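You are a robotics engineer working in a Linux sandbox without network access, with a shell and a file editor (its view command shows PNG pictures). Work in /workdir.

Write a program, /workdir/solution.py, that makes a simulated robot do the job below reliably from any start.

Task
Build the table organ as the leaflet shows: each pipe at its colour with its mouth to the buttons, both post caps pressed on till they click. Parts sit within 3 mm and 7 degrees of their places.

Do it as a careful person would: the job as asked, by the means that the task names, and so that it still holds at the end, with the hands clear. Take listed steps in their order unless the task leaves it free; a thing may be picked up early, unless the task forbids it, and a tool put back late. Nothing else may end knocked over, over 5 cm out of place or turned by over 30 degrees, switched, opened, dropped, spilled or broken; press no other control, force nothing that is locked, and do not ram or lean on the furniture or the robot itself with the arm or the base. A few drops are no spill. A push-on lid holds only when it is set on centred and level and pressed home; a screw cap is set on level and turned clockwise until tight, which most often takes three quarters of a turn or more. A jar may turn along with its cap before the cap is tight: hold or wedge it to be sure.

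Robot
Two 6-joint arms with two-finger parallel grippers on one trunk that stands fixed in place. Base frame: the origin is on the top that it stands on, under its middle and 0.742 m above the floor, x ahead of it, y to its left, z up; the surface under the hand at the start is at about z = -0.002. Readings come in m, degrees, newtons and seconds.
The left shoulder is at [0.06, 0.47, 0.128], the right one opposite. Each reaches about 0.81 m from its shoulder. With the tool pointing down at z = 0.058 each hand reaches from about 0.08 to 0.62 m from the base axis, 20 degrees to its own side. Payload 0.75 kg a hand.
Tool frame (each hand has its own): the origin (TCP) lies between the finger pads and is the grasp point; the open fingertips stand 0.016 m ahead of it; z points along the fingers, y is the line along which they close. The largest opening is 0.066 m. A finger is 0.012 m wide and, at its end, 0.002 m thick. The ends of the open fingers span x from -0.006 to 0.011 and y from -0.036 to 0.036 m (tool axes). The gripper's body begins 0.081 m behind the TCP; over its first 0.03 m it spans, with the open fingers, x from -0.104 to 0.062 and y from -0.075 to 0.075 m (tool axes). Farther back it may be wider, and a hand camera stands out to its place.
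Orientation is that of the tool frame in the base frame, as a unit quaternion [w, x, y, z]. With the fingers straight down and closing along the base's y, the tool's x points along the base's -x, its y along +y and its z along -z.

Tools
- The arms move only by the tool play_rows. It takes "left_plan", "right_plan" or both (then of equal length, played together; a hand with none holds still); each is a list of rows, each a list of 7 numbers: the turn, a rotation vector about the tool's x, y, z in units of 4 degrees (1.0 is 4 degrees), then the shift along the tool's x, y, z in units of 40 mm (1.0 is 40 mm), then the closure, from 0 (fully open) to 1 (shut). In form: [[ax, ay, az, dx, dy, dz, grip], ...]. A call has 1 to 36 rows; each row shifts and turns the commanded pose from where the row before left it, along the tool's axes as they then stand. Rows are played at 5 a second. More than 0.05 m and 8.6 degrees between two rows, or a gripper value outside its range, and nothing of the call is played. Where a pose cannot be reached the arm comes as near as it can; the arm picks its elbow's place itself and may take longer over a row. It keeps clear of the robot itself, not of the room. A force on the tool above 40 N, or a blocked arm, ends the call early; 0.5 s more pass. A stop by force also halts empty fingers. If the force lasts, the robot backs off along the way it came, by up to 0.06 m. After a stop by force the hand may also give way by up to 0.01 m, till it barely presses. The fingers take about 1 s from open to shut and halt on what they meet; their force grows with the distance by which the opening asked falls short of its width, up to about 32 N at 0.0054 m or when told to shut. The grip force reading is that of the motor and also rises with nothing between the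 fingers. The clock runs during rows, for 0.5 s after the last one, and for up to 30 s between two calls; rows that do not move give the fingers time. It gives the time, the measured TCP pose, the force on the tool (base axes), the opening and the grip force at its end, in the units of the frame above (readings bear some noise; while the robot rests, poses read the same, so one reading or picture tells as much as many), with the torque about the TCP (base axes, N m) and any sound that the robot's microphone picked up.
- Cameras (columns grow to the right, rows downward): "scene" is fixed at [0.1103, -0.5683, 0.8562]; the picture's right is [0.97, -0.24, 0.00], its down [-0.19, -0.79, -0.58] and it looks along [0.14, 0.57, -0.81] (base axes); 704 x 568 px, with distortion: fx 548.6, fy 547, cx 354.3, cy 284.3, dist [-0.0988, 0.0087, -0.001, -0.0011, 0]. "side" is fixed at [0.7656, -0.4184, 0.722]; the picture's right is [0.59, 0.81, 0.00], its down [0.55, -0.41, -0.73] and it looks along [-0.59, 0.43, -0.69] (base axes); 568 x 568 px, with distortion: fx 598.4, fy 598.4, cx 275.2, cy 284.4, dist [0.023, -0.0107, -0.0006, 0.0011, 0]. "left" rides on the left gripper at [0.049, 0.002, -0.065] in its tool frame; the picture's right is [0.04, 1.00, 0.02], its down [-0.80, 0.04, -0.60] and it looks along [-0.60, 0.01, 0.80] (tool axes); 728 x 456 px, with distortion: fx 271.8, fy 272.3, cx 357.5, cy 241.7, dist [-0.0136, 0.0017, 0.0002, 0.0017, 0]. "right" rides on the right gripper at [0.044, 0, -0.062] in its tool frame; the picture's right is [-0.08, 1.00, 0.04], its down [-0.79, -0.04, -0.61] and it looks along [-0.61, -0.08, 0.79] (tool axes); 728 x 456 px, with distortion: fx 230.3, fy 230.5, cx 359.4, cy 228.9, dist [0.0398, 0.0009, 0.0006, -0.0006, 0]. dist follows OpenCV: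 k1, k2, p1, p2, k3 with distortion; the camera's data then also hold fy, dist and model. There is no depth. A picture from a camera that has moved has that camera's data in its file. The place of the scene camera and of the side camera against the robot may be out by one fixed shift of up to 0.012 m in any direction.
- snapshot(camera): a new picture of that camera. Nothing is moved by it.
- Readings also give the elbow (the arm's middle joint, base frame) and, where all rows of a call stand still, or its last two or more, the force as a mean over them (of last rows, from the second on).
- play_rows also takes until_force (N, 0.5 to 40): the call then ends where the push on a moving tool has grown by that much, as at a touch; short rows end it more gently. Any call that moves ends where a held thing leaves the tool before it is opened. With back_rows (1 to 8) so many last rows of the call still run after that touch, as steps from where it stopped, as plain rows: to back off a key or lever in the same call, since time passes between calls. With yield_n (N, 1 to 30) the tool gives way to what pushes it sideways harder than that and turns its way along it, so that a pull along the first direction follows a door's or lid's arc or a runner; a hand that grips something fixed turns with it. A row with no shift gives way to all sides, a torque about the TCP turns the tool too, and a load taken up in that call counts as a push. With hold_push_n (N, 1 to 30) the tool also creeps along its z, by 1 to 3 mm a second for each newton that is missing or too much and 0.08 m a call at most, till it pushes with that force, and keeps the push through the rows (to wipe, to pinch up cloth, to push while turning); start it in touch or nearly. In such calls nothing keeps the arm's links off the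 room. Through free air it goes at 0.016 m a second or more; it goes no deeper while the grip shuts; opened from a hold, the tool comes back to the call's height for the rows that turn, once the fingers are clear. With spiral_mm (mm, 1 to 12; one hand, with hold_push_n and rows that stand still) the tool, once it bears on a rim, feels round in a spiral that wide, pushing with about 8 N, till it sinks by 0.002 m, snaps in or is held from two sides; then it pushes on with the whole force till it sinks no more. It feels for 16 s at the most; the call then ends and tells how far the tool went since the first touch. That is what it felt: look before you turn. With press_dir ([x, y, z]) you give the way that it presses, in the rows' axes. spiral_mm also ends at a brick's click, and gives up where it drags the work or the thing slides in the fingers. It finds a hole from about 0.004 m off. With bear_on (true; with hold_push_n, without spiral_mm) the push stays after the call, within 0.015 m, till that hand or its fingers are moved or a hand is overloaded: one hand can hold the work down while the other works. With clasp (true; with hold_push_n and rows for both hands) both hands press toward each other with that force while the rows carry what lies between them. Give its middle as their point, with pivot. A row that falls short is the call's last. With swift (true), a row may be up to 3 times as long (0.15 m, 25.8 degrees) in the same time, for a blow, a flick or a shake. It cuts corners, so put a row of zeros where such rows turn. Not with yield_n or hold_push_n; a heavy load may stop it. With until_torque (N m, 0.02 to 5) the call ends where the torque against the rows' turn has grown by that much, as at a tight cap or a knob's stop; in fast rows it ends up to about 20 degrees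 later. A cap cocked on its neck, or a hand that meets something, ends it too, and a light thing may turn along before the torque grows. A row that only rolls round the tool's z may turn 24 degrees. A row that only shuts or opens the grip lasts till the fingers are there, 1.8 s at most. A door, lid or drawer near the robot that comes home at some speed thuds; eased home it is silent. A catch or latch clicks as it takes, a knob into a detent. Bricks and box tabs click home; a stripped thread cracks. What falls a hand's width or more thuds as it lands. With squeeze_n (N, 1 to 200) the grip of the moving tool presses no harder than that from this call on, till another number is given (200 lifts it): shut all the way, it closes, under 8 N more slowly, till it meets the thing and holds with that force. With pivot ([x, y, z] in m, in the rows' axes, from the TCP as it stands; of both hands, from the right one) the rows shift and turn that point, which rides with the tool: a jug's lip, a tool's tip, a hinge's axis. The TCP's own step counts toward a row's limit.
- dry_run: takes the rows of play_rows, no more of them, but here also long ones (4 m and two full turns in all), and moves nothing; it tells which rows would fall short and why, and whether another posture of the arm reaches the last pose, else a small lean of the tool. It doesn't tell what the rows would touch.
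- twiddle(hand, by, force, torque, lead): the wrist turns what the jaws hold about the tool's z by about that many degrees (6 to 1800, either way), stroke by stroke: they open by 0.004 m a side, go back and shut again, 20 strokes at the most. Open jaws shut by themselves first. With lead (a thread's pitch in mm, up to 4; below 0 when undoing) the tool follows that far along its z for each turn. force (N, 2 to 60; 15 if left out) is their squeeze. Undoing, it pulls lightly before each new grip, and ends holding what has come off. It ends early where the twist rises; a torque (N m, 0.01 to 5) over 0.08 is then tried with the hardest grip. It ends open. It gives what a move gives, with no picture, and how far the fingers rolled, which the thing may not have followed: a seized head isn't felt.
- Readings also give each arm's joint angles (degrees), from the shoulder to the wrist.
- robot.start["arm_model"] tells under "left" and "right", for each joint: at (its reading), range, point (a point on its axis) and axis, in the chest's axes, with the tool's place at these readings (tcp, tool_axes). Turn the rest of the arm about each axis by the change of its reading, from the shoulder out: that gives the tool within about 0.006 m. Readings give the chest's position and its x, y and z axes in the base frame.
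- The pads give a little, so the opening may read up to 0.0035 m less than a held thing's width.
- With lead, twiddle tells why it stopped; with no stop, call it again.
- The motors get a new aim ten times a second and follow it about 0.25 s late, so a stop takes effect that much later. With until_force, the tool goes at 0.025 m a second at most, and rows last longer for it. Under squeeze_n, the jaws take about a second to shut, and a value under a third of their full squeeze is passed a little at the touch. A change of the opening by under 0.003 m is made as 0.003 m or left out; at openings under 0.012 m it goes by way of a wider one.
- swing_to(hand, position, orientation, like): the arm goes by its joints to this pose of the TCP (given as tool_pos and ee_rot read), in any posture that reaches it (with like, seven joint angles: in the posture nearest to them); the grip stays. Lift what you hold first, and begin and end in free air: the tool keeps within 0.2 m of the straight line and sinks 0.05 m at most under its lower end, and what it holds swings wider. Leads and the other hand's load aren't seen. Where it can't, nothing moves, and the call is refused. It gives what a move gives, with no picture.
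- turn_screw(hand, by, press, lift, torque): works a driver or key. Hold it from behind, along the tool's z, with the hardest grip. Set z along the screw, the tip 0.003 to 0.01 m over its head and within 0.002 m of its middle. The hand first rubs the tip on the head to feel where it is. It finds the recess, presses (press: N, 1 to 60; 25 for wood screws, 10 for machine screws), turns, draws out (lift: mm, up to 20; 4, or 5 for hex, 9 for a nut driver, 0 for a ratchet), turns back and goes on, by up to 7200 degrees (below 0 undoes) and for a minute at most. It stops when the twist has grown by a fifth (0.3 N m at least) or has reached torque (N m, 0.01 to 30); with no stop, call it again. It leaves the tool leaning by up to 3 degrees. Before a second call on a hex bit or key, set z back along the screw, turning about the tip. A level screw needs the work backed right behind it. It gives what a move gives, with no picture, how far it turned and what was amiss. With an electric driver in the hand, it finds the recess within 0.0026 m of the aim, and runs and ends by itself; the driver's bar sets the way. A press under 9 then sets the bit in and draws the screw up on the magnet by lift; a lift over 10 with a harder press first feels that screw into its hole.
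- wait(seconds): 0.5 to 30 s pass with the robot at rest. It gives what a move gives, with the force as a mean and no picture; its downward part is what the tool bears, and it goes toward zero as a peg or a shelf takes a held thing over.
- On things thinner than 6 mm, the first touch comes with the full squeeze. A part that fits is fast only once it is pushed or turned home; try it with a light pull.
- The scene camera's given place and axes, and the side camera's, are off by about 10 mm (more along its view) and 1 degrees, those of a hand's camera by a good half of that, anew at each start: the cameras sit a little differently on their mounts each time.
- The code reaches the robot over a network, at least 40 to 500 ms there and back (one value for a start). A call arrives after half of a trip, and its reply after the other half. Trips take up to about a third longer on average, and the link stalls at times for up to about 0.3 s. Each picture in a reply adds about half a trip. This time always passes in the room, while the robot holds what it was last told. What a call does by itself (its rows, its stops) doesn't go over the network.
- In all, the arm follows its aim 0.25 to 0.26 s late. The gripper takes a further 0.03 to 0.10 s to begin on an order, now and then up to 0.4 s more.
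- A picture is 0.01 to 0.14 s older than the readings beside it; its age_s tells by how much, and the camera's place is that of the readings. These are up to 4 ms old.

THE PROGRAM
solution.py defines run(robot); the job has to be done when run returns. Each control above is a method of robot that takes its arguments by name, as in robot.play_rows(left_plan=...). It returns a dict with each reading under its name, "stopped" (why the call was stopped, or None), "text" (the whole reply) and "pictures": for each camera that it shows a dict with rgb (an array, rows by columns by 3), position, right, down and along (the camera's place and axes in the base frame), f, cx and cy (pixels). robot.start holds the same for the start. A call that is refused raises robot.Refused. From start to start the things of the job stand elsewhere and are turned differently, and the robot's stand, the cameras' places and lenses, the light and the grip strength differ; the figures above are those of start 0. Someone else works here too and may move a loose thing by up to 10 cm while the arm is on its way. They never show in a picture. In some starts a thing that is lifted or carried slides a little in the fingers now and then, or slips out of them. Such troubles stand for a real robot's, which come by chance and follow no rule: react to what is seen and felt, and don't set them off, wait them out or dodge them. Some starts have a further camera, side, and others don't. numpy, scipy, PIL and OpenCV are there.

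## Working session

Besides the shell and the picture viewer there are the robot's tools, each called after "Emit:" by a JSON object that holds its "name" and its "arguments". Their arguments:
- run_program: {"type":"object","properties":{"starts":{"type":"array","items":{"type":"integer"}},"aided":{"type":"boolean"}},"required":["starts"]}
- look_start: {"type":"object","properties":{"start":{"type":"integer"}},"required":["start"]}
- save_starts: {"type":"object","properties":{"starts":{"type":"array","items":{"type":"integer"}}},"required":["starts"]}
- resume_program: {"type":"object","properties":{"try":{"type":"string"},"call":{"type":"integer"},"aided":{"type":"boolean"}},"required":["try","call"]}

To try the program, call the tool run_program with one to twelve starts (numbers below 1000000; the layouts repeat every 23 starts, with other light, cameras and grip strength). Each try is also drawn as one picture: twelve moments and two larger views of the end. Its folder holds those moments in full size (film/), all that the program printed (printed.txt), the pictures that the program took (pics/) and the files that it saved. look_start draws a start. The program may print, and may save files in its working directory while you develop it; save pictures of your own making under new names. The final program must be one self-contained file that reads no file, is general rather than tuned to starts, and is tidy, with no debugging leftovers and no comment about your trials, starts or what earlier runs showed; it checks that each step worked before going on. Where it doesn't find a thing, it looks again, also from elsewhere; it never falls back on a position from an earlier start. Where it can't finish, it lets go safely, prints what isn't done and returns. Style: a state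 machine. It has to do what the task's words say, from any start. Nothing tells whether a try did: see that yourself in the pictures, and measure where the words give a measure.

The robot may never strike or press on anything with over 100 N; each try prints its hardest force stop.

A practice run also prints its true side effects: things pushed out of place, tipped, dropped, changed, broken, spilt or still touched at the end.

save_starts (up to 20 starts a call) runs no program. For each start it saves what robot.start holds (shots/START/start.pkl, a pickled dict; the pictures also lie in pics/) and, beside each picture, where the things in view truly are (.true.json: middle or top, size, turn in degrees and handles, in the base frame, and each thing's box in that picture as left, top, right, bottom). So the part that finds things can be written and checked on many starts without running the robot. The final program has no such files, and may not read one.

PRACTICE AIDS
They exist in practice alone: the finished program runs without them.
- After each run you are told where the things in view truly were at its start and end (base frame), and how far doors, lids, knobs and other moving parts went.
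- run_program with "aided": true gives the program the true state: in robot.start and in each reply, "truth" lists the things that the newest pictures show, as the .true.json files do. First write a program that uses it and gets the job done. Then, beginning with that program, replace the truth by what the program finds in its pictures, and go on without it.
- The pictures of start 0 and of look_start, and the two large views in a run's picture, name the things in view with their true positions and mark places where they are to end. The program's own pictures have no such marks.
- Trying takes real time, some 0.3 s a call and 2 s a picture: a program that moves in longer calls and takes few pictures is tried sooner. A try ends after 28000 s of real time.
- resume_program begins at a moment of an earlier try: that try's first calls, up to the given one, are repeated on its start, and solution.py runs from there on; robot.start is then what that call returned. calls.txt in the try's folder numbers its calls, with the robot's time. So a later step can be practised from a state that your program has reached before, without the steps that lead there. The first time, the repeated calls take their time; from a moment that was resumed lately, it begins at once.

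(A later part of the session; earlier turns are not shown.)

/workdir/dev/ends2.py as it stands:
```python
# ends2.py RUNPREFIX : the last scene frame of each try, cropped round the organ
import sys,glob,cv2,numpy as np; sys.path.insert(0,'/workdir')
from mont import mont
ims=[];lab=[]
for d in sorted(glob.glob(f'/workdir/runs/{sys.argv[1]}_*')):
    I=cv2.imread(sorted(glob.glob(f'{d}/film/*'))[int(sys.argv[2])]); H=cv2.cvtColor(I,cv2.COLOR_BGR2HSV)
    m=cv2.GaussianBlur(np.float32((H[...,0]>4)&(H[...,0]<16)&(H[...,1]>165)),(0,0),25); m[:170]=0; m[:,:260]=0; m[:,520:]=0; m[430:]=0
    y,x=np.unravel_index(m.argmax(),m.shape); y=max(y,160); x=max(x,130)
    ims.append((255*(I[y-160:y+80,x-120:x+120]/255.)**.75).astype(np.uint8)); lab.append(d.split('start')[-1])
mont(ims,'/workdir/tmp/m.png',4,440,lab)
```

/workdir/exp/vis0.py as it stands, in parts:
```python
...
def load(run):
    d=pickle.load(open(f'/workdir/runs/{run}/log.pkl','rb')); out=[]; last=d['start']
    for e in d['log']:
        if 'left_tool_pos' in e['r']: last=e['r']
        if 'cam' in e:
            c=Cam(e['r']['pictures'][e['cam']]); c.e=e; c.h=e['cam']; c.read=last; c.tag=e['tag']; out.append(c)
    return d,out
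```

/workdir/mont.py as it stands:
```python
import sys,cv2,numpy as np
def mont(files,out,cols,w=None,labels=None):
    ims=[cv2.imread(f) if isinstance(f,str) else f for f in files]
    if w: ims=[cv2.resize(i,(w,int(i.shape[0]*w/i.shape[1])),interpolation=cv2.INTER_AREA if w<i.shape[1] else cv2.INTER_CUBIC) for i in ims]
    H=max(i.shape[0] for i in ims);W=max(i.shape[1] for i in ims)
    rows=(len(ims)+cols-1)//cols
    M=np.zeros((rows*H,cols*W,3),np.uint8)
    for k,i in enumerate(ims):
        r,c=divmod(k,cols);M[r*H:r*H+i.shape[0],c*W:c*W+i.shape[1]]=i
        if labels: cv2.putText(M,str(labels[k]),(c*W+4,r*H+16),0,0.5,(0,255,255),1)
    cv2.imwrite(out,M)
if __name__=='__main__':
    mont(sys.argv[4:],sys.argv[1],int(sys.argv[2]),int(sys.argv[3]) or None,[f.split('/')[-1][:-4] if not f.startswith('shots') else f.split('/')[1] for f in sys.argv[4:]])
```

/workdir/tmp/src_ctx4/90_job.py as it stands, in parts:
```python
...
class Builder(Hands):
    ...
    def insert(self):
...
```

Emit:
{"name": "run_program", "arguments": {"starts": [161,145,146,147,148,149,150,151,153,154,155,156]}}

```text
start 161: the program ran to its end; ended at 1901 s after 877 calls; force stops 0; side effects: none; picture: runs/040_start161/film.png
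truly, at the start (base frame, m): pipe rack middle [0.191, -0.02, 0.017], turned 97.0 degrees; red tipped pipe middle [0.405, -0.258, 0.093], turned 1.0 degrees; organ button middle [0.257, 0.171, 0.023], turned 63.0 degrees; orange tipped pipe middle [0.353, 0.232, 0.085], turned -168.0 degrees; organ button middle [0.293, 0.224, 0.023], turned 120.0 degrees; yellow tipped pipe middle [0.41, -0.309, 0.078], turned -168.0 degrees; organ button middle [0.267, 0.297, 0.023], turned 39.0 degrees; green tipped pipe middle [0.359, 0.181, 0.074], turned 96.0 degrees; organ button middle [0.216, 0.301, 0.023], turned 67.0 degrees; teal tipped pipe middle [0.415, -0.359, 0.068], turned 96.0 degrees; organ button middle [0.323, -0.183, 0.023], turned 158.0 degrees; blue tipped pipe middle [0.343, 0.334, 0.063], turned 96.0 degrees; organ button middle [0.28, -0.235, 0.023], turned -154.0 degrees; purple tipped pipe middle [0.348, 0.283, 0.058], turned 0.0 degrees; organ button middle [0.283, -0.329, 0.023], turned -65.0 degrees; white tipped pipe middle [0.393, -0.178, 0.055], turned 92.0 degrees
truly, at the end (base frame, m): pipe rack middle [0.345, -0.02, 0.103], turned 96.0 degrees; red tipped pipe middle [0.336, 0.073, 0.124], turned -84.0 degrees; organ button middle [0.271, 0.067, 0.05], turned -43.0 degrees; orange tipped pipe middle [0.339, 0.047, 0.115], turned -84.0 degrees; organ button middle [0.274, 0.04, 0.05], turned 58.0 degrees; yellow tipped pipe middle [0.341, 0.02, 0.109], turned -84.0 degrees; organ button middle [0.276, 0.014, 0.05], turned 175.0 degrees; green tipped pipe middle [0.344, -0.007, 0.105], turned -84.0 degrees; organ button middle [0.279, -0.014, 0.05], turned -142.0 degrees; teal tipped pipe middle [0.346, -0.034, 0.098], turned -84.0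 degrees; organ button middle [0.289, -0.121, 0.05], turned 68.0 degrees; blue tipped pipe middle [0.349, -0.06, 0.093], turned -84.0 degrees; organ button middle [0.284, -0.067, 0.05], turned -125.0 degrees; purple tipped pipe middle [0.352, -0.087, 0.088], turned -84.0 degrees; organ button middle [0.282, -0.04, 0.05], turned 145.0 degrees; white tipped pipe middle [0.355, -0.114, 0.086], turned -84.0 degrees
The organ is built.

start 145: the program ran to its end; ended at 1792 s after 831 calls; force stops 0; side effects: none; picture: runs/040_start145/film.png
truly, at the start (base frame, m): pipe rack middle [0.242, 0.017, 0.011], turned 91.0 degrees; red tipped pipe middle [0.437, -0.248, 0.092], turned -88.0 degrees; organ button middle [0.34, 0.207, 0.017], turned 155.0 degrees; orange tipped pipe middle [0.42, 0.274, 0.083], turned -82.0 degrees; organ button middle [0.361, 0.25, 0.017], turned -124.0 degrees; yellow tipped pipe middle [0.422, 0.219, 0.075], turned -178.0 degrees; organ button middle [0.31, 0.324, 0.017], turned -147.0 degrees; green tipped pipe middle [0.441, -0.356, 0.071], turned 8.0 degrees; organ button middle [0.311, 0.419, 0.017], turned 60.0 degrees; teal tipped pipe middle [0.439, -0.302, 0.065], turned 92.0 degrees; organ button middle [0.346, -0.194, 0.017], turned -171.0 degrees; blue tipped pipe middle [0.436, -0.194, 0.059], turned -93.0 degrees; organ button middle [0.376, -0.263, 0.017], turned -89.0 degrees; purple tipped pipe middle [0.419, 0.328, 0.054], turned 176.0 degrees; organ button middle [0.362, -0.297, 0.017], turned 86.0 degrees; white tipped pipe middle [0.417, 0.382, 0.051], turned 92.0 degrees
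truly, at the end (base frame, m): pipe rack middle [0.394, 0.014, 0.102], turned 92.0 degrees; red tipped pipe middle [0.39, 0.113, 0.124], turned -88.0 degrees; organ button middle [0.322, 0.083, 0.046], turned -84.0 degrees; orange tipped pipe middle [0.392, 0.085, 0.115], turned -88.0 degrees; organ button middle [0.323, 0.054, 0.046], turned 26.0 degrees; yellow tipped pipe middle [0.393, 0.056, 0.108], turned -88.0 degrees; organ button middle [0.325, 0.025, 0.046], turned 123.0 degrees; green tipped pipe middle [0.393, 0.027, 0.104], turned -88.0 degrees; organ button middle [0.322, 0.11, 0.046], turned -103.0 degrees; teal tipped pipe middle [0.395, -0.001, 0.097], turned -88.0 degrees; organ button middle [0.329, -0.089, 0.046], turned 68.0 degrees; blue tipped pipe middle [0.395, -0.03, 0.092], turned -88.0 degrees; organ button middle [0.327, -0.032, 0.046], turned 48.0 degrees; purple tipped pipe middle [0.397, -0.058, 0.086], turned -89.0 degrees; organ button middle [0.326, -0.003, 0.046], turned -169.0 degrees; white tipped pipe middle [0.398, -0.087, 0.084], turned -88.0 degrees
The organ is built.

start 146: the program ran to its end; ended at 1870 s after 945 calls; force stops 0; side effects: none; picture: runs/040_start146/film.png
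truly, at the start (base frame, m): pipe rack middle [0.258, 0.084, 0.017], turned 94.0 degrees; red tipped pipe middle [0.464, -0.156, 0.095], turned -86.0 degrees; organ button middle [0.38, 0.305, 0.023], turned 168.0 degrees; orange tipped pipe middle [0.429, 0.4, 0.086], turned -88.0 degrees; organ button middle [0.345, 0.36, 0.023], turned 28.0 degrees; yellow tipped pipe middle [0.436, 0.295, 0.079], turned 94.0 degrees; organ button middle [0.324, 0.393, 0.023], turned 2.0 degrees; green tipped pipe middle [0.426, 0.452, 0.076], turned 94.0 degrees; organ button middle [0.305, 0.515, 0.016], turned 164.0 degrees; teal tipped pipe middle [0.471, -0.26, 0.069], turned 94.0 degrees; organ button middle [0.373, -0.09, 0.023], turned -7.0 degrees; blue tipped pipe middle [0.432, 0.348, 0.064], turned 178.0 degrees; organ button middle [0.425, -0.159, 0.023], turned -154.0 degrees; purple tipped pipe middle [0.468, -0.208, 0.058], turned 94.0 degrees; organ button middle [0.332, -0.211, 0.023], turned -143.0 degrees; white tipped pipe middle [0.461, -0.103, 0.056], turned 94.0 degrees
truly, at the end (base frame, m): pipe rack middle [0.416, 0.099, 0.105], turned -87.0 degrees; red tipped pipe middle [0.41, 0.195, 0.127], turned -87.0 degrees; organ button middle [0.345, 0.164, 0.051], turned -101.0 degrees; orange tipped pipe middle [0.412, 0.167, 0.118], turned -87.0 degrees; organ button middle [0.347, 0.136, 0.051], turned 147.0 degrees; yellow tipped pipe middle [0.414, 0.14, 0.111], turned -87.0 degrees; organ button middle [0.349, 0.108, 0.051], turned 122.0 degrees; green tipped pipe middle [0.415, 0.113, 0.107], turned -87.0 degrees; organ button middle [0.344, 0.191, 0.051], turned 44.0 degrees; teal tipped pipe middle [0.416, 0.085, 0.1], turned -87.0 degrees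; organ button middle [0.355, -0.001, 0.051], turned -55.0 degrees; blue tipped pipe middle [0.418, 0.057, 0.095], turned -87.0 degrees; organ button middle [0.353, 0.026, 0.051], turned -94.0 degrees; purple tipped pipe middle [0.419, 0.03, 0.09], turned -87.0 degrees; organ button middle [0.35, 0.081, 0.051], turned 112.0 degrees; white tipped pipe middle [0.421, 0.002, 0.087], turned -87.0 degrees
Setback: the brass cap was not seen in its place
The organ is built.

start 147: the program ran to its end; ended at 1689 s after 823 calls; force stops 0; side effects: none; picture: runs/040_start147/film.png
truly, at the start (base frame, m): pipe rack middle [0.228, 0.002, 0.014], turned 92.0 degrees; red tipped pipe middle [0.42, 0.188, 0.092], turned 90.0 degrees; organ button middle [0.37, 0.226, 0.02], turned -160.0 degrees; orange tipped pipe middle [0.422, -0.267, 0.083], turned 90.0 degrees; organ button middle [0.315, 0.24, 0.02], turned -78.0 degrees; yellow tipped pipe middle [0.42, 0.293, 0.076], turned -84.0 degrees; organ button middle [0.35, 0.323, 0.02], turned 85.0 degrees; green tipped pipe middle [0.42, 0.346, 0.072], turned 90.0 degrees; organ button middle [0.468, 0.418, 0.012], turned -68.0 degrees; teal tipped pipe middle [0.422, -0.319, 0.066], turned 174.0 degrees; organ button middle [0.368, -0.236, 0.02], turned -86.0 degrees; blue tipped pipe middle [0.422, -0.214, 0.061], turned 90.0 degrees; organ button middle [0.294, -0.269, 0.02], turned -165.0 degrees; purple tipped pipe middle [0.422, -0.372, 0.055], turned -6.0 degrees; organ button middle [0.339, -0.329, 0.02], turned -130.0 degrees; white tipped pipe middle [0.42, 0.241, 0.053], turned 6.0 degrees
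truly, at the end (base frame, m): pipe rack middle [0.384, -0.013, 0.102], turned 90.0 degrees; red tipped pipe middle [0.384, 0.084, 0.124], turned -90.0 degrees; organ button middle [0.318, 0.056, 0.048], turned -69.0 degrees; orange tipped pipe middle [0.385, 0.056, 0.115], turned -90.0 degrees; organ button middle [0.318, 0.001, 0.048], turned -138.0 degrees; yellow tipped pipe middle [0.385, 0.028, 0.108], turned -90.0 degrees; organ button middle [0.317, 0.029, 0.048], turned -5.0 degrees; green tipped pipe middle [0.384, 0.001, 0.104], turned -90.0 degrees; organ button middle [0.318, 0.084, 0.048], turned 155.0 degrees; teal tipped pipe middle [0.385, -0.027, 0.097], turned -90.0 degrees; organ button middle [0.318, -0.082, 0.048], turned -87.0 degrees; blue tipped pipe middle [0.385, -0.054, 0.092], turned -90.0 degrees; organ button middle [0.318, -0.027, 0.048], turned -103.0 degrees; purple tipped pipe middle [0.385, -0.083, 0.087], turned -90.0 degrees; organ button middle [0.317, -0.055, 0.048], turned -37.0 degrees; white tipped pipe middle [0.384, -0.11, 0.084], turned -90.0 degrees
The organ is built.

start 148: the program ran to its end; ended at 1753 s after 869 calls; force stops 0; side effects: none; picture: runs/040_start148/film.png
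truly, at the start (base frame, m): pipe rack middle [0.248, -0.045, 0.016], turned 92.0 degrees; red tipped pipe middle [0.447, -0.293, 0.095], turned 93.0 degrees; organ button middle [0.314, 0.154, 0.023], turned 89.0 degrees; orange tipped pipe middle [0.413, 0.265, 0.086], turned 2.0 degrees; organ button middle [0.259, 0.205, 0.023], turned 8.0 degrees; yellow tipped pipe middle [0.416, 0.213, 0.079], turned -175.0 degrees; organ button middle [0.379, 0.246, 0.023], turned -166.0 degrees; green tipped pipe middle [0.419, 0.16, 0.075], turned 88.0 degrees; organ button middle [0.375, 0.325, 0.023], turned -175.0 degrees; teal tipped pipe middle [0.444, -0.241, 0.069], turned 93.0 degrees; organ button middle [0.364, -0.265, 0.023], turned 149.0 degrees; blue tipped pipe middle [0.454, -0.398, 0.063], turned 93.0 degrees; organ button middle [0.342, -0.3, 0.023], turned -114.0 degrees; purple tipped pipe middle [0.41, 0.318, 0.058], turned 9.0 degrees; organ button middle [0.382, -0.298, 0.023], turned 132.0 degrees; white tipped pipe middle [0.45, -0.346, 0.055], turned 99.0 degrees
truly, at the end (base frame, m): pipe rack middle [0.4, -0.042, 0.104], turned 94.0 degrees; red tipped pipe middle [0.393, 0.055, 0.126], turned -86.0 degrees; organ button middle [0.33, -0.005, 0.05], turned 180.0 degrees; orange tipped pipe middle [0.395, 0.027, 0.118], turned -86.0 degrees; organ button middle [0.332, -0.033, 0.05], turned -38.0 degrees; yellow tipped pipe middle [0.397, 0.0, 0.111], turned -86.0 degrees; organ button middle [0.328, 0.023, 0.05], turned 180.0 degrees; green tipped pipe middle [0.399, -0.028, 0.107], turned -86.0 degrees; organ button middle [0.327, 0.05, 0.05], turned 111.0 degrees; teal tipped pipe middle [0.401, -0.055, 0.1], turned -86.0 degrees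; organ button middle [0.338, -0.116, 0.05], turned 29.0 degrees; blue tipped pipe middle [0.403, -0.084, 0.095], turned -86.0 degrees; organ button middle [0.334, -0.061, 0.05], turned 172.0 degrees; purple tipped pipe middle [0.404, -0.111, 0.09], turned -86.0 degrees; organ button middle [0.336, -0.088, 0.05], turned -19.0 degrees; white tipped pipe middle [0.406, -0.139, 0.087], turned -86.0 degrees
The organ is built.

start 149: the program ran to its end; ended at 1856 s after 916 calls; force stops 0; side effects: none; picture: runs/040_start149/film.png
truly, at the start (base frame, m): pipe rack middle [0.256, -0.026, 0.01], turned -89.0 degrees; red tipped pipe middle [0.443, 0.146, 0.086], turned -8.0 degrees; organ button middle [0.319, 0.15, 0.016], turned -80.0 degrees; orange tipped pipe middle [0.421, -0.399, 0.078], turned -86.0 degrees; organ button middle [0.371, 0.204, 0.016], turned 65.0 degrees; yellow tipped pipe middle [0.425, -0.296, 0.071], turned 88.0 degrees; organ button middle [0.362, 0.263, 0.016], turned 151.0 degrees; green tipped pipe middle [0.449, 0.3, 0.067], turned 90.0 degrees; organ button middle [0.402, 0.316, 0.016], turned -97.0 degrees; teal tipped pipe middle [0.423, -0.348, 0.061], turned 89.0 degrees; organ button middle [0.354, -0.216, 0.016], turned 25.0 degrees; blue tipped pipe middle [0.447, 0.249, 0.056], turned 175.0 degrees; organ button middle [0.291, -0.287, 0.016], turned 71.0 degrees; purple tipped pipe middle [0.445, 0.197, 0.05], turned 176.0 degrees; organ button middle [0.356, -0.333, 0.016], turned 33.0 degrees; white tipped pipe middle [0.427, -0.245, 0.048], turned 4.0 degrees
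truly, at the end (base frame, m): pipe rack middle [0.401, -0.049, 0.096], turned -92.0 degrees; red tipped pipe middle [0.403, 0.045, 0.117], turned -92.0 degrees; organ button middle [0.337, 0.02, 0.043], turned -139.0 degrees; orange tipped pipe middle [0.402, 0.018, 0.109], turned -92.0 degrees; organ button middle [0.336, -0.007, 0.043], turned 155.0 degrees; yellow tipped pipe middle [0.402, -0.008, 0.102], turned -92.0 degrees; organ button middle [0.335, -0.034, 0.043], turned -59.0 degrees; green tipped pipe middle [0.401, -0.036, 0.098], turned -92.0 degrees; organ button middle [0.338, 0.048, 0.043], turned 129.0 degrees; teal tipped pipe middle [0.4, -0.062, 0.092], turned -92.0 degrees; organ button middle [0.333, -0.115, 0.043], turned -6.0 degrees; blue tipped pipe middle [0.4, -0.089, 0.086], turned -92.0 degrees; organ button middle [0.335, -0.061, 0.043], turned -79.0 degrees; purple tipped pipe middle [0.399, -0.116, 0.081], turned -92.0 degrees; organ button middle [0.334, -0.088, 0.043], turned 96.0 degrees; white tipped pipe middle [0.398, -0.144, 0.079], turned -92.0 degrees
Setback: the right arm was stopped: stopped in row 7 (right hand): the held thing left the tool; the commanded pose is now the measured one
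The organ is built.

start 150: the program ran to its end; ended at 2043 s after 965 calls; force stops 0; side effects: none; picture: runs/040_start150/film.png
truly, at the start (base frame, m): pipe rack middle [0.269, 0.016, 0.013], turned 89.0 degrees; red tipped pipe middle [0.459, -0.336, 0.091], turned 88.0 degrees; organ button middle [0.36, 0.22, 0.019], turned 37.0 degrees; orange tipped pipe middle [0.466, 0.376, 0.082], turned 89.0 degrees; organ button middle [0.36, 0.273, 0.019], turned -91.0 degrees; yellow tipped pipe middle [0.46, -0.284, 0.076], turned -96.0 degrees; organ button middle [0.318, 0.344, 0.019], turned -71.0 degrees; green tipped pipe middle [0.465, 0.324, 0.072], turned -96.0 degrees; organ button middle [0.388, 0.408, 0.019], turned 59.0 degrees; teal tipped pipe middle [0.461, -0.179, 0.065], turned 89.0 degrees; organ button middle [0.338, -0.144, 0.019], turned 12.0 degrees; blue tipped pipe middle [0.465, 0.272, 0.06], turned 89.0 degrees; organ button middle [0.356, -0.231, 0.019], turned -54.0 degrees; purple tipped pipe middle [0.464, 0.22, 0.055], turned 89.0 degrees; organ button middle [0.338, -0.284, 0.019], turned -26.0 degrees; white tipped pipe middle [0.46, -0.232, 0.052], turned 174.0 degrees
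truly, at the end (base frame, m): pipe rack middle [0.434, 0.021, 0.101], turned 90.0 degrees; red tipped pipe middle [0.433, 0.117, 0.123], turned -90.0 degrees; organ button middle [0.366, 0.089, 0.047], turned 158.0 degrees; orange tipped pipe middle [0.433, 0.09, 0.114], turned -90.0 degrees; organ button middle [0.367, 0.062, 0.047], turned 179.0 degrees; yellow tipped pipe middle [0.433, 0.062, 0.107], turned -90.0 degrees; organ button middle [0.367, 0.034, 0.047], turned 79.0 degrees; green tipped pipe middle [0.433, 0.035, 0.103], turned -90.0 degrees; organ button middle [0.366, 0.116, 0.047], turned 104.0 degrees; teal tipped pipe middle [0.434, 0.007, 0.096], turned -90.0 degrees; organ button middle [0.367, -0.076, 0.047], turned -3.0 degrees; blue tipped pipe middle [0.433, -0.02, 0.091], turned -90.0 degrees; organ button middle [0.367, -0.021, 0.047], turned 7.0 degrees; purple tipped pipe middle [0.434, -0.048, 0.086], turned -90.0 degrees; organ button middle [0.367, 0.006, 0.047], turned 34.0 degrees; white tipped pipe middle [0.434, -0.076, 0.083], turned -90.0 degrees
Setback: the yellow pipe was not seen in its place
The organ is built.

start 151: the program ran to its end; ended at 1726 s after 893 calls; force stops 0; side effects: none; picture: runs/040_start151/film.png
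truly, at the start (base frame, m): pipe rack middle [0.267, 0.023, 0.017], turned 92.0 degrees; red tipped pipe middle [0.45, -0.279, 0.095], turned -89.0 degrees; organ button middle [0.399, 0.198, 0.023], turned 95.0 degrees; orange tipped pipe middle [0.449, -0.226, 0.086], turned -5.0 degrees; organ button middle [0.321, 0.267, 0.023], turned -42.0 degrees; yellow tipped pipe middle [0.45, -0.331, 0.079], turned -83.0 degrees; organ button middle [0.372, 0.282, 0.023], turned 147.0 degrees; green tipped pipe middle [0.445, 0.226, 0.076], turned 91.0 degrees; organ button middle [0.388, 0.405, 0.023], turned -28.0 degrees; teal tipped pipe middle [0.449, -0.174, 0.069], turned -95.0 degrees; organ button middle [0.348, -0.152, 0.023], turned 0.0 degrees; blue tipped pipe middle [0.444, 0.33, 0.064], turned 0.0 degrees; organ button middle [0.373, -0.266, 0.023], turned -31.0 degrees; purple tipped pipe middle [0.444, 0.383, 0.059], turned 4.0 degrees; organ button middle [0.416, -0.31, 0.023], turned -54.0 degrees; white tipped pipe middle [0.445, 0.278, 0.056], turned 180.0 degrees
truly, at the end (base frame, m): pipe rack middle [0.412, 0.027, 0.105], turned 90.0 degrees; red tipped pipe middle [0.412, 0.123, 0.127], turned -90.0 degrees; organ button middle [0.346, 0.122, 0.051], turned 139.0 degrees; orange tipped pipe middle [0.412, 0.095, 0.118], turned -90.0 degrees; organ button middle [0.346, 0.04, 0.051], turned -86.0 degrees; yellow tipped pipe middle [0.412, 0.068, 0.111], turned -90.0 degrees; organ button middle [0.346, 0.068, 0.051], turned -95.0 degrees; green tipped pipe middle [0.413, 0.04, 0.107], turned -90.0 degrees; organ button middle [0.346, 0.095, 0.051], turned -85.0 degrees; teal tipped pipe middle [0.412, 0.013, 0.1], turned -90.0 degrees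; organ button middle [0.346, -0.015, 0.051], turned -76.0 degrees; blue tipped pipe middle [0.413, -0.015, 0.095], turned -90.0 degrees; organ button middle [0.346, 0.013, 0.051], turned 58.0 degrees; purple tipped pipe middle [0.412, -0.042, 0.09], turned -90.0 degrees; organ button middle [0.346, -0.043, 0.051], turned 31.0 degrees; white tipped pipe middle [0.412, -0.07, 0.087], turned -89.0 degrees
The organ is built.

start 153: the program ran to its end; ended at 1774 s after 906 calls; force stops 0; side effects: none; picture: runs/040_start153/film.png
truly, at the start (base frame, m): pipe rack middle [0.252, -0.045, 0.011], turned 86.0 degrees; red tipped pipe middle [0.421, -0.303, 0.087], turned 1.0 degrees; organ button middle [0.369, 0.169, 0.017], turned 57.0 degrees; orange tipped pipe middle [0.415, -0.405, 0.078], turned 86.0 degrees; organ button middle [0.42, 0.214, 0.017], turned -42.0 degrees; yellow tipped pipe middle [0.451, 0.137, 0.072], turned 86.0 degrees; organ button middle [0.356, 0.246, 0.017], turned -94.0 degrees; green tipped pipe middle [0.458, 0.239, 0.068], turned 86.0 degrees; organ button middle [0.318, 0.322, 0.017], turned 37.0 degrees; teal tipped pipe middle [0.418, -0.354, 0.061], turned -2.0 degrees; organ button middle [0.349, -0.245, 0.017], turned 81.0 degrees; blue tipped pipe middle [0.454, 0.188, 0.056], turned 86.0 degrees; organ button middle [0.384, -0.286, 0.017], turned -145.0 degrees; purple tipped pipe middle [0.461, 0.29, 0.051], turned 179.0 degrees; organ button middle [0.36, -0.368, 0.017], turned 23.0 degrees; white tipped pipe middle [0.425, -0.252, 0.049], turned 2.0 degrees
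truly, at the end (base frame, m): pipe rack middle [0.401, -0.059, 0.096], turned 86.0 degrees; red tipped pipe middle [0.408, 0.035, 0.118], turned -95.0 degrees; organ button middle [0.339, -0.014, 0.044], turned 146.0 degrees; orange tipped pipe middle [0.406, 0.008, 0.109], turned -94.0 degrees; organ button middle [0.343, 0.04, 0.044], turned -119.0 degrees; yellow tipped pipe middle [0.404, -0.019, 0.102], turned -94.0 degrees; organ button middle [0.336, -0.041, 0.044], turned 56.0 degrees; green tipped pipe middle [0.402, -0.046, 0.098], turned -94.0 degrees; organ button middle [0.341, 0.013, 0.044], turned -54.0 degrees; teal tipped pipe middle [0.399, -0.073, 0.092], turned -94.0 degrees; organ button middle [0.333, -0.094, 0.044], turned -25.0 degrees; blue tipped pipe middle [0.397, -0.099, 0.087], turned -94.0 degrees; organ button middle [0.33, -0.122, 0.044], turned 97.0 degrees; purple tipped pipe middle [0.396, -0.126, 0.082], turned -94.0 degrees; organ button middle [0.335, -0.068, 0.044], turned 79.0 degrees; white tipped pipe middle [0.394, -0.153, 0.079], turned -93.0 degrees
The organ is built.

start 154: the program ran to its end; ended at 1656 s after 846 calls; force stops 0; side effects: none; picture: runs/040_start154/film.png
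truly, at the start (base frame, m): pipe rack middle [0.235, -0.024, 0.013], turned 94.0 degrees; red tipped pipe middle [0.462, -0.262, 0.093], turned -79.0 degrees; organ button middle [0.323, 0.175, 0.019], turned -157.0 degrees; orange tipped pipe middle [0.375, 0.197, 0.084], turned -75.0 degrees; organ button middle [0.237, 0.192, 0.019], turned -112.0 degrees; yellow tipped pipe middle [0.354, 0.303, 0.077], turned -84.0 degrees; organ button middle [0.283, 0.274, 0.019], turned 151.0 degrees; green tipped pipe middle [0.482, -0.368, 0.073], turned 101.0 degrees; organ button middle [0.281, 0.323, 0.019], turned -153.0 degrees; teal tipped pipe middle [0.472, -0.315, 0.066], turned 106.0 degrees; organ button middle [0.346, -0.229, 0.019], turned -47.0 degrees; blue tipped pipe middle [0.344, 0.357, 0.061], turned 101.0 degrees; organ button middle [0.319, -0.262, 0.019], turned 84.0 degrees; purple tipped pipe middle [0.364, 0.25, 0.055], turned 12.0 degrees; organ button middle [0.402, -0.352, 0.019], turned 60.0 degrees; white tipped pipe middle [0.452, -0.209, 0.053], turned 101.0 degrees
truly, at the end (base frame, m): pipe rack middle [0.38, -0.011, 0.103], turned 101.0 degrees; red tipped pipe middle [0.361, 0.087, 0.126], turned -79.0 degrees; organ button middle [0.294, 0.074, 0.048], turned 128.0 degrees; orange tipped pipe middle [0.366, 0.059, 0.117], turned -79.0 degrees; organ button middle [0.31, -0.01, 0.048], turned -171.0 degrees; yellow tipped pipe middle [0.372, 0.031, 0.11], turned -79.0 degrees; organ button middle [0.304, 0.018, 0.048], turned 47.0 degrees; green tipped pipe middle [0.378, 0.003, 0.105], turned -79.0 degrees; organ button middle [0.299, 0.046, 0.048], turned 57.0 degrees; teal tipped pipe middle [0.383, -0.025, 0.099], turned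 -79.0 degrees; organ button middle [0.326, -0.094, 0.048], turned -106.0 degrees; blue tipped pipe middle [0.388, -0.053, 0.093], turned -79.0 degrees; organ button middle [0.315, -0.038, 0.048], turned 12.0 degrees; purple tipped pipe middle [0.394, -0.081, 0.088], turned -79.0 degrees; organ button middle [0.321, -0.067, 0.048], turned 150.0 degrees; white tipped pipe middle [0.399, -0.109, 0.085], turned -79.0 degrees
The organ is built.

start 155: the program ran to its end; ended at 1796 s after 884 calls; force stops 0; side effects: none; picture: runs/040_start155/film.png
truly, at the start (base frame, m): pipe rack middle [0.227, -0.028, 0.014], turned 99.0 degrees; red tipped pipe middle [0.473, -0.311, 0.096], turned 99.0 degrees; organ button middle [0.347, 0.171, 0.021], turned -71.0 degrees; orange tipped pipe middle [0.481, -0.365, 0.086], turned 99.0 degrees; organ button middle [0.311, 0.249, 0.021], turned -31.0 degrees; yellow tipped pipe middle [0.392, 0.209, 0.079], turned -75.0 degrees; organ button middle [0.229, 0.28, 0.021], turned -89.0 degrees; green tipped pipe middle [0.366, 0.371, 0.075], turned -75.0 degrees; organ button middle [0.302, 0.354, 0.021], turned 24.0 degrees; teal tipped pipe middle [0.456, -0.203, 0.068], turned 105.0 degrees; organ button middle [0.43, -0.173, 0.021], turned -134.0 degrees; blue tipped pipe middle [0.464, -0.257, 0.063], turned -177.0 degrees; organ button middle [0.4, -0.24, 0.021], turned 175.0 degrees; purple tipped pipe middle [0.383, 0.263, 0.057], turned 15.0 degrees; organ button middle [0.405, -0.33, 0.021], turned -48.0 degrees; white tipped pipe middle [0.375, 0.317, 0.055], turned 99.0 degrees
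truly, at the end (base frame, m): pipe rack middle [0.391, -0.002, 0.105], turned 99.0 degrees; red tipped pipe middle [0.375, 0.097, 0.128], turned -81.0 degrees; organ button middle [0.307, 0.086, 0.049], turned 50.0 degrees; orange tipped pipe middle [0.38, 0.069, 0.119], turned -81.0 degrees; organ button middle [0.316, 0.03, 0.049], turned -88.0 degrees; yellow tipped pipe middle [0.384, 0.04, 0.112], turned -81.0 degrees; organ button middle [0.32, 0.001, 0.049], turned 78.0 degrees; green tipped pipe middle [0.388, 0.012, 0.108], turned -81.0 degrees; organ button middle [0.311, 0.059, 0.049], turned -35.0 degrees; teal tipped pipe middle [0.394, -0.016, 0.101], turned -81.0 degrees; organ button middle [0.338, -0.113, 0.049], turned -177.0 degrees; blue tipped pipe middle [0.398, -0.045, 0.096], turned -81.0 degrees; organ button middle [0.329, -0.056, 0.049], turned 85.0 degrees; purple tipped pipe middle [0.403, -0.073, 0.09], turned -81.0 degrees; organ button middle [0.325, -0.027, 0.049], turned 41.0 degrees; white tipped pipe middle [0.406, -0.102, 0.087], turned -82.0 degrees
The organ is built.

start 156: the program ran to its end; ended at 1799 s after 876 calls; force stops 0; side effects: none; picture: runs/040_start156/film.png
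truly, at the start (base frame, m): pipe rack middle [0.237, -0.028, 0.013], turned 92.0 degrees; red tipped pipe middle [0.43, -0.217, 0.09], turned -82.0 degrees; organ button middle [0.356, 0.173, 0.019], turned -8.0 degrees; orange tipped pipe middle [0.416, 0.174, 0.081], turned -90.0 degrees; organ button middle [0.289, 0.224, 0.019], turned -66.0 degrees; yellow tipped pipe middle [0.432, -0.269, 0.074], turned 92.0 degrees; organ button middle [0.357, 0.246, 0.019], turned 112.0 degrees; green tipped pipe middle [0.436, -0.371, 0.07], turned 92.0 degrees; organ button middle [0.336, 0.341, 0.019], turned -87.0 degrees; teal tipped pipe middle [0.412, 0.277, 0.064], turned 94.0 degrees; organ button middle [0.328, -0.221, 0.019], turned 152.0 degrees; blue tipped pipe middle [0.41, 0.328, 0.059], turned 93.0 degrees; organ button middle [0.392, -0.246, 0.019], turned 178.0 degrees; purple tipped pipe middle [0.414, 0.225, 0.054], turned 92.0 degrees; organ button middle [0.314, -0.316, 0.019], turned 32.0 degrees; white tipped pipe middle [0.434, -0.32, 0.051], turned 92.0 degrees
truly, at the end (base frame, m): pipe rack middle [0.39, -0.023, 0.099], turned 93.0 degrees; red tipped pipe middle [0.386, 0.072, 0.12], turned -87.0 degrees; organ button middle [0.321, 0.068, 0.046], turned -82.0 degrees; orange tipped pipe middle [0.387, 0.044, 0.112], turned -87.0 degrees; organ button middle [0.324, -0.013, 0.046], turned 84.0 degrees; yellow tipped pipe middle [0.389, 0.018, 0.105], turned -87.0 degrees; organ button middle [0.324, 0.014, 0.046], turned 68.0 degrees; green tipped pipe middle [0.39, -0.01, 0.101], turned -87.0 degrees; organ button middle [0.322, 0.042, 0.046], turned 33.0 degrees; teal tipped pipe middle [0.391, -0.037, 0.095], turned -87.0 degrees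; organ button middle [0.328, -0.093, 0.046], turned 32.0 degrees; blue tipped pipe middle [0.392, -0.063, 0.09], turned -87.0 degrees; organ button middle [0.329, -0.12, 0.046], turned -107.0 degrees; purple tipped pipe middle [0.393, -0.091, 0.084], turned -87.0 degrees; organ button middle [0.326, -0.04, 0.046], turned 122.0 degrees; white tipped pipe middle [0.394, -0.117, 0.082], turned -87.0 degrees
The organ is built.
```

```bash
cd /workdir; python3 dev/ends2.py 040 11; cp tmp/m.png tmp/m040.png; cat > dev/ends3.py <<'E'
# ends3.py RUNPREFIX : the last front view of each hand, turned upright
import sys,glob,cv2,json,numpy as np; sys.path.insert(0,'/workdir')
from mont import mont
ims=[];lab=[]
for d in sorted(glob.glob(f'/workdir/runs/{sys.argv[1]}_*')):
    for side in ('left','right'):
        f=max(glob.glob(f'{d}/pics/*_{side}.png'),key=lambda f:int(f.split('/')[-1].split('_')[0])); j=json.load(open(f[:-4]+'.json')); I=cv2.imread(f)
        a=np.degrees(np.arctan2(j['right'][2],-j['down'][2])); M=cv2.getRotationMatrix2D((364,135),a,1.0); M[:,2]+=(160-364,150-135)
        ims.append((255*(cv2.warpAffine(I,M,(320,300))/255.)**.7).astype(np.uint8)); lab.append(d.split('start')[-1]+side[0])
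mont(ims,'/workdir/tmp/m.png',6,330,lab)
E
python3 dev/ends3.py 040
```

```text
(no output)
```

View /workdir/tmp/m040.png

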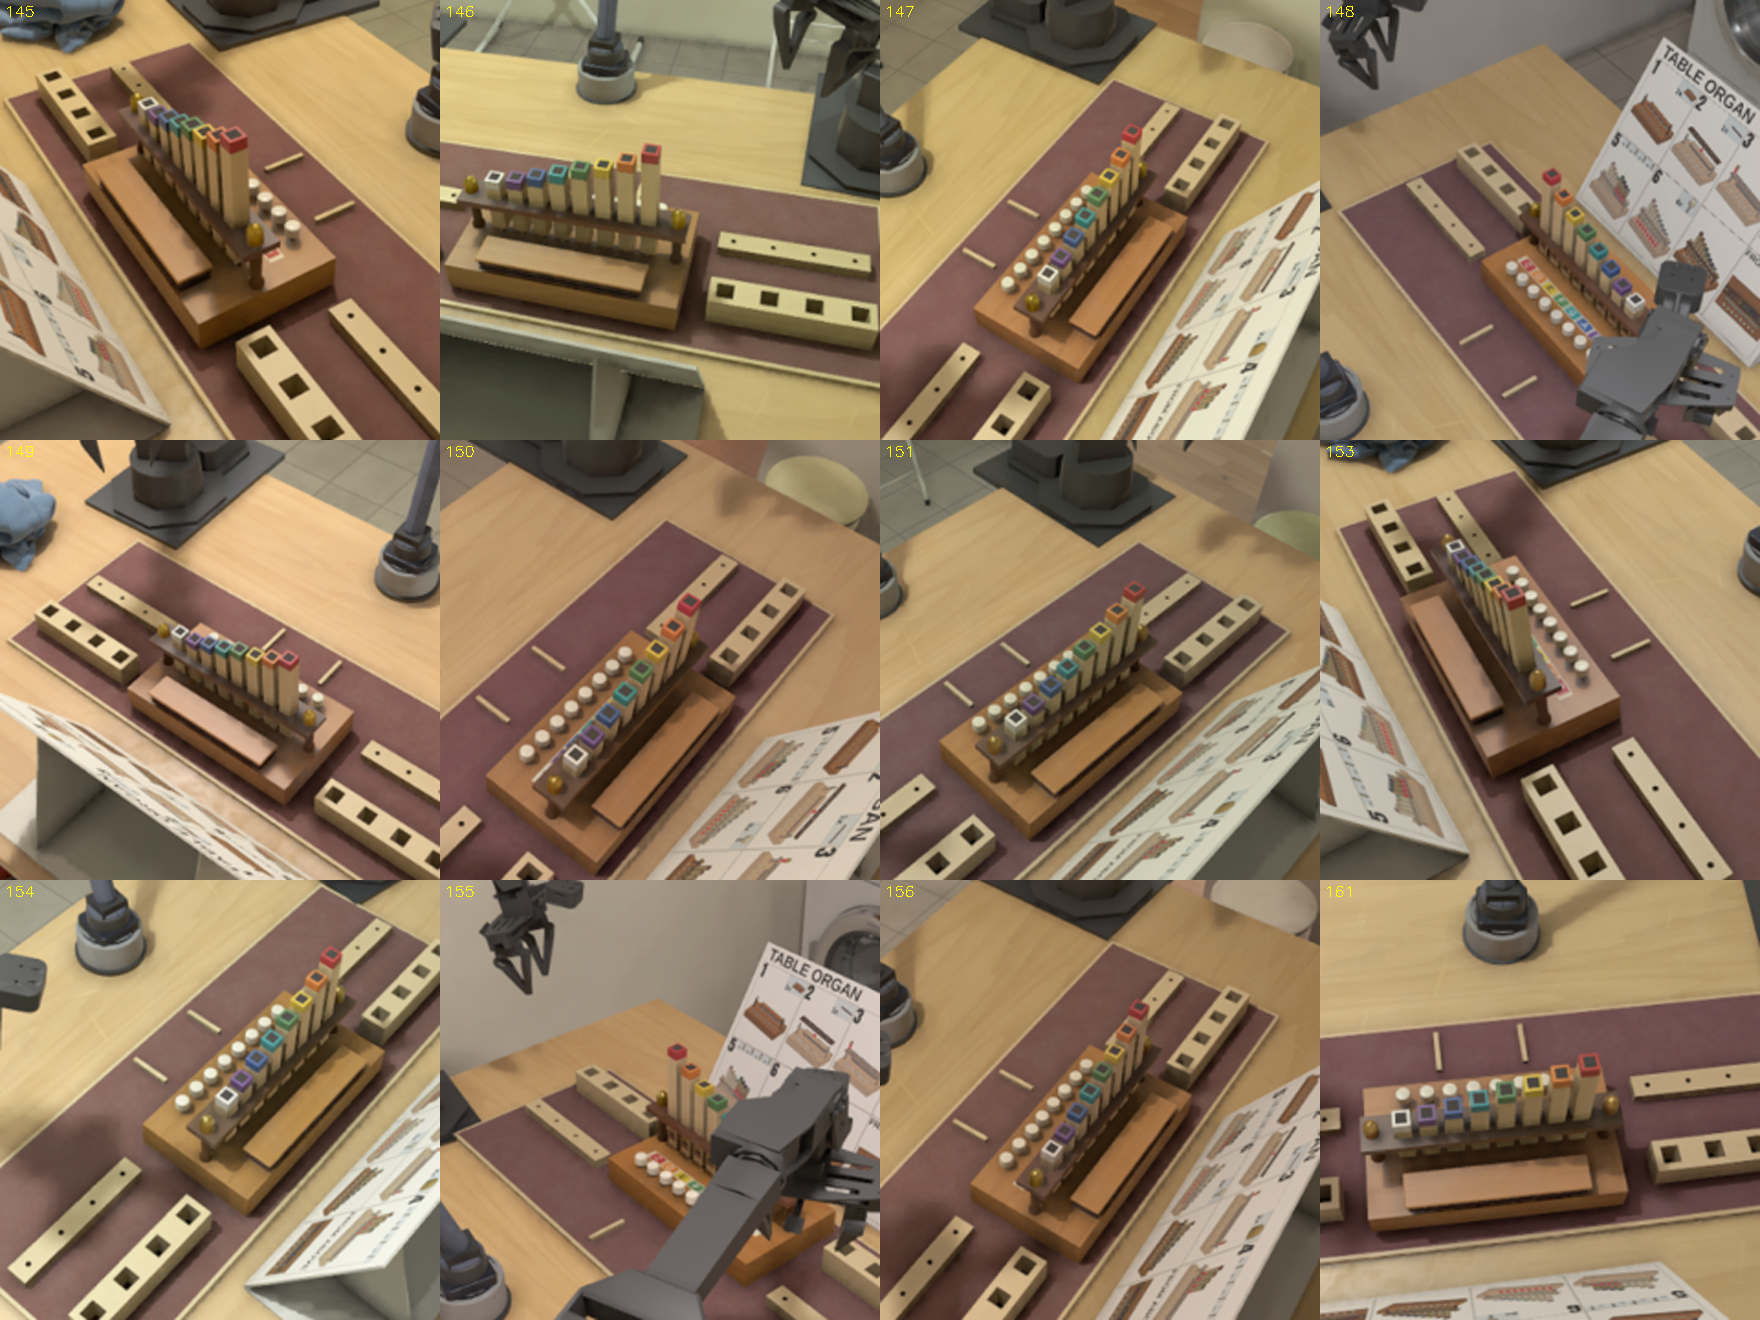

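View /workdir/tmp/m.png

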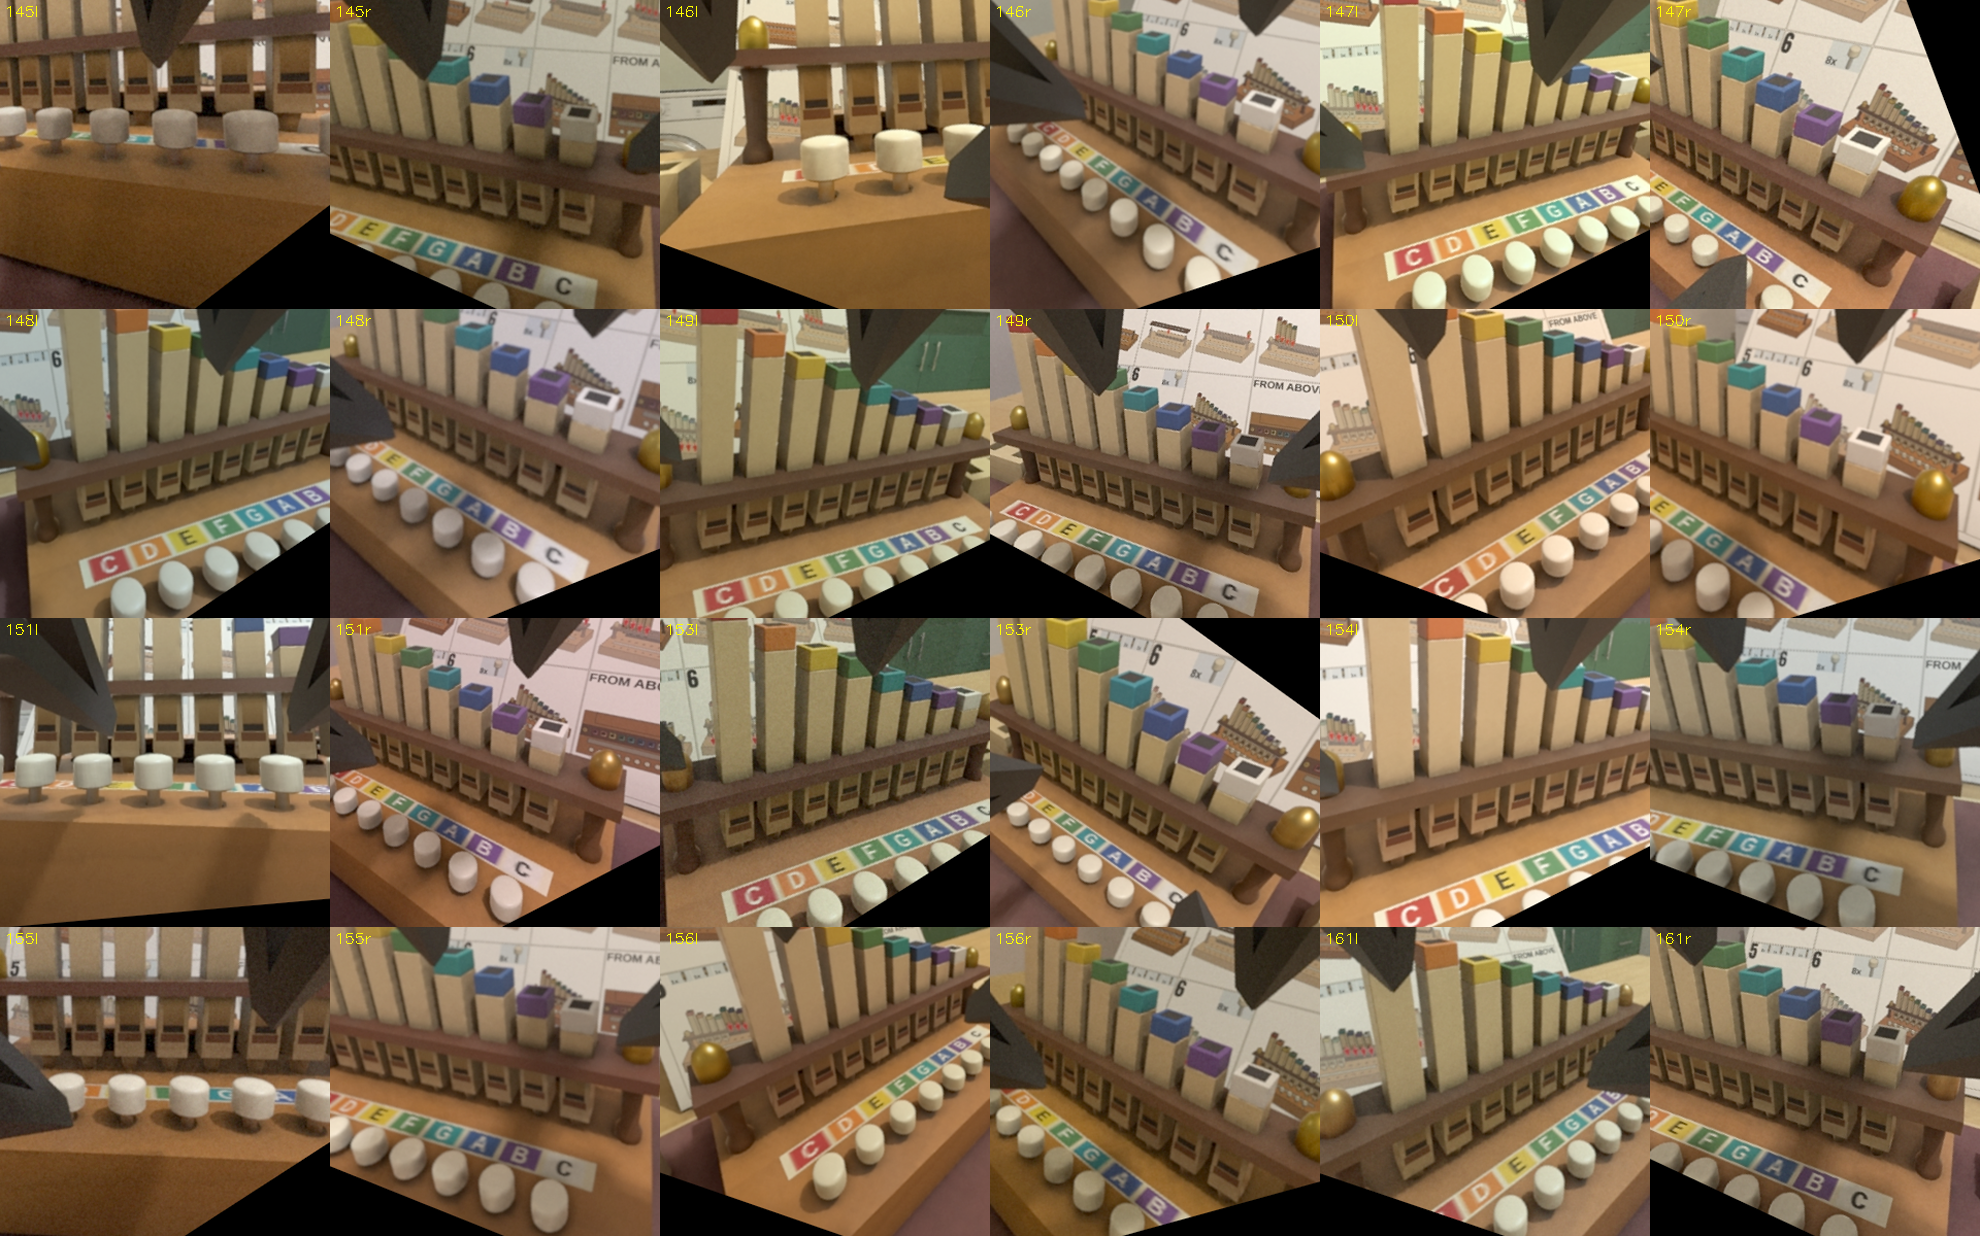

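```bash
cd /workdir && md5sum solution.py tmp/final_d.py && wc -l solution.py && python3 -c "import ast,sys;ast.parse(open('solution.py').read());print('parses')" && grep -nE "open\(|pickle|np\.load|imread|imwrite|\.save\(|truth|TODO|DEBUG|debug|start [0-9]+|trial" solution.py | head -20; grep -nE "^(import|from) " solution.py; ls -d runs/* 2>/dev/null | tail -3; ls
```

```text
abfce3653de6ec3e7186ecc1ca6db5b3  solution.py
abfce3653de6ec3e7186ecc1ca6db5b3  tmp/final_d.py
2482 solution.py
parses
1342:    def search(self, rng, trials=500):
1343:        """Finds the pose roughly, by ever narrower random trials."""
1349:            steps = np.vstack([np.zeros(6), rng.normal(size=(trials, 6)) @ np.linalg.cholesky(scatter).T])
1935:        trials = 0
1936:        while queue and trials < 12000:
1942:                trials += 1
7:import heapq
8:import itertools
9:from contextlib import suppress
10:from functools import cached_property, lru_cache
12:import cv2
13:import numpy as np
14:from numpy.linalg import inv as inverse
15:from scipy.optimize import least_squares, linear_sum_assignment
16:from scipy.spatial import ConvexHull
runs/040_start155
runs/040_start156
runs/040_start161
build.py
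dev
exp
lg
lib.py
mont.py
pics
py
runs
sb
shots
solution.py
src
start0
tmp
```

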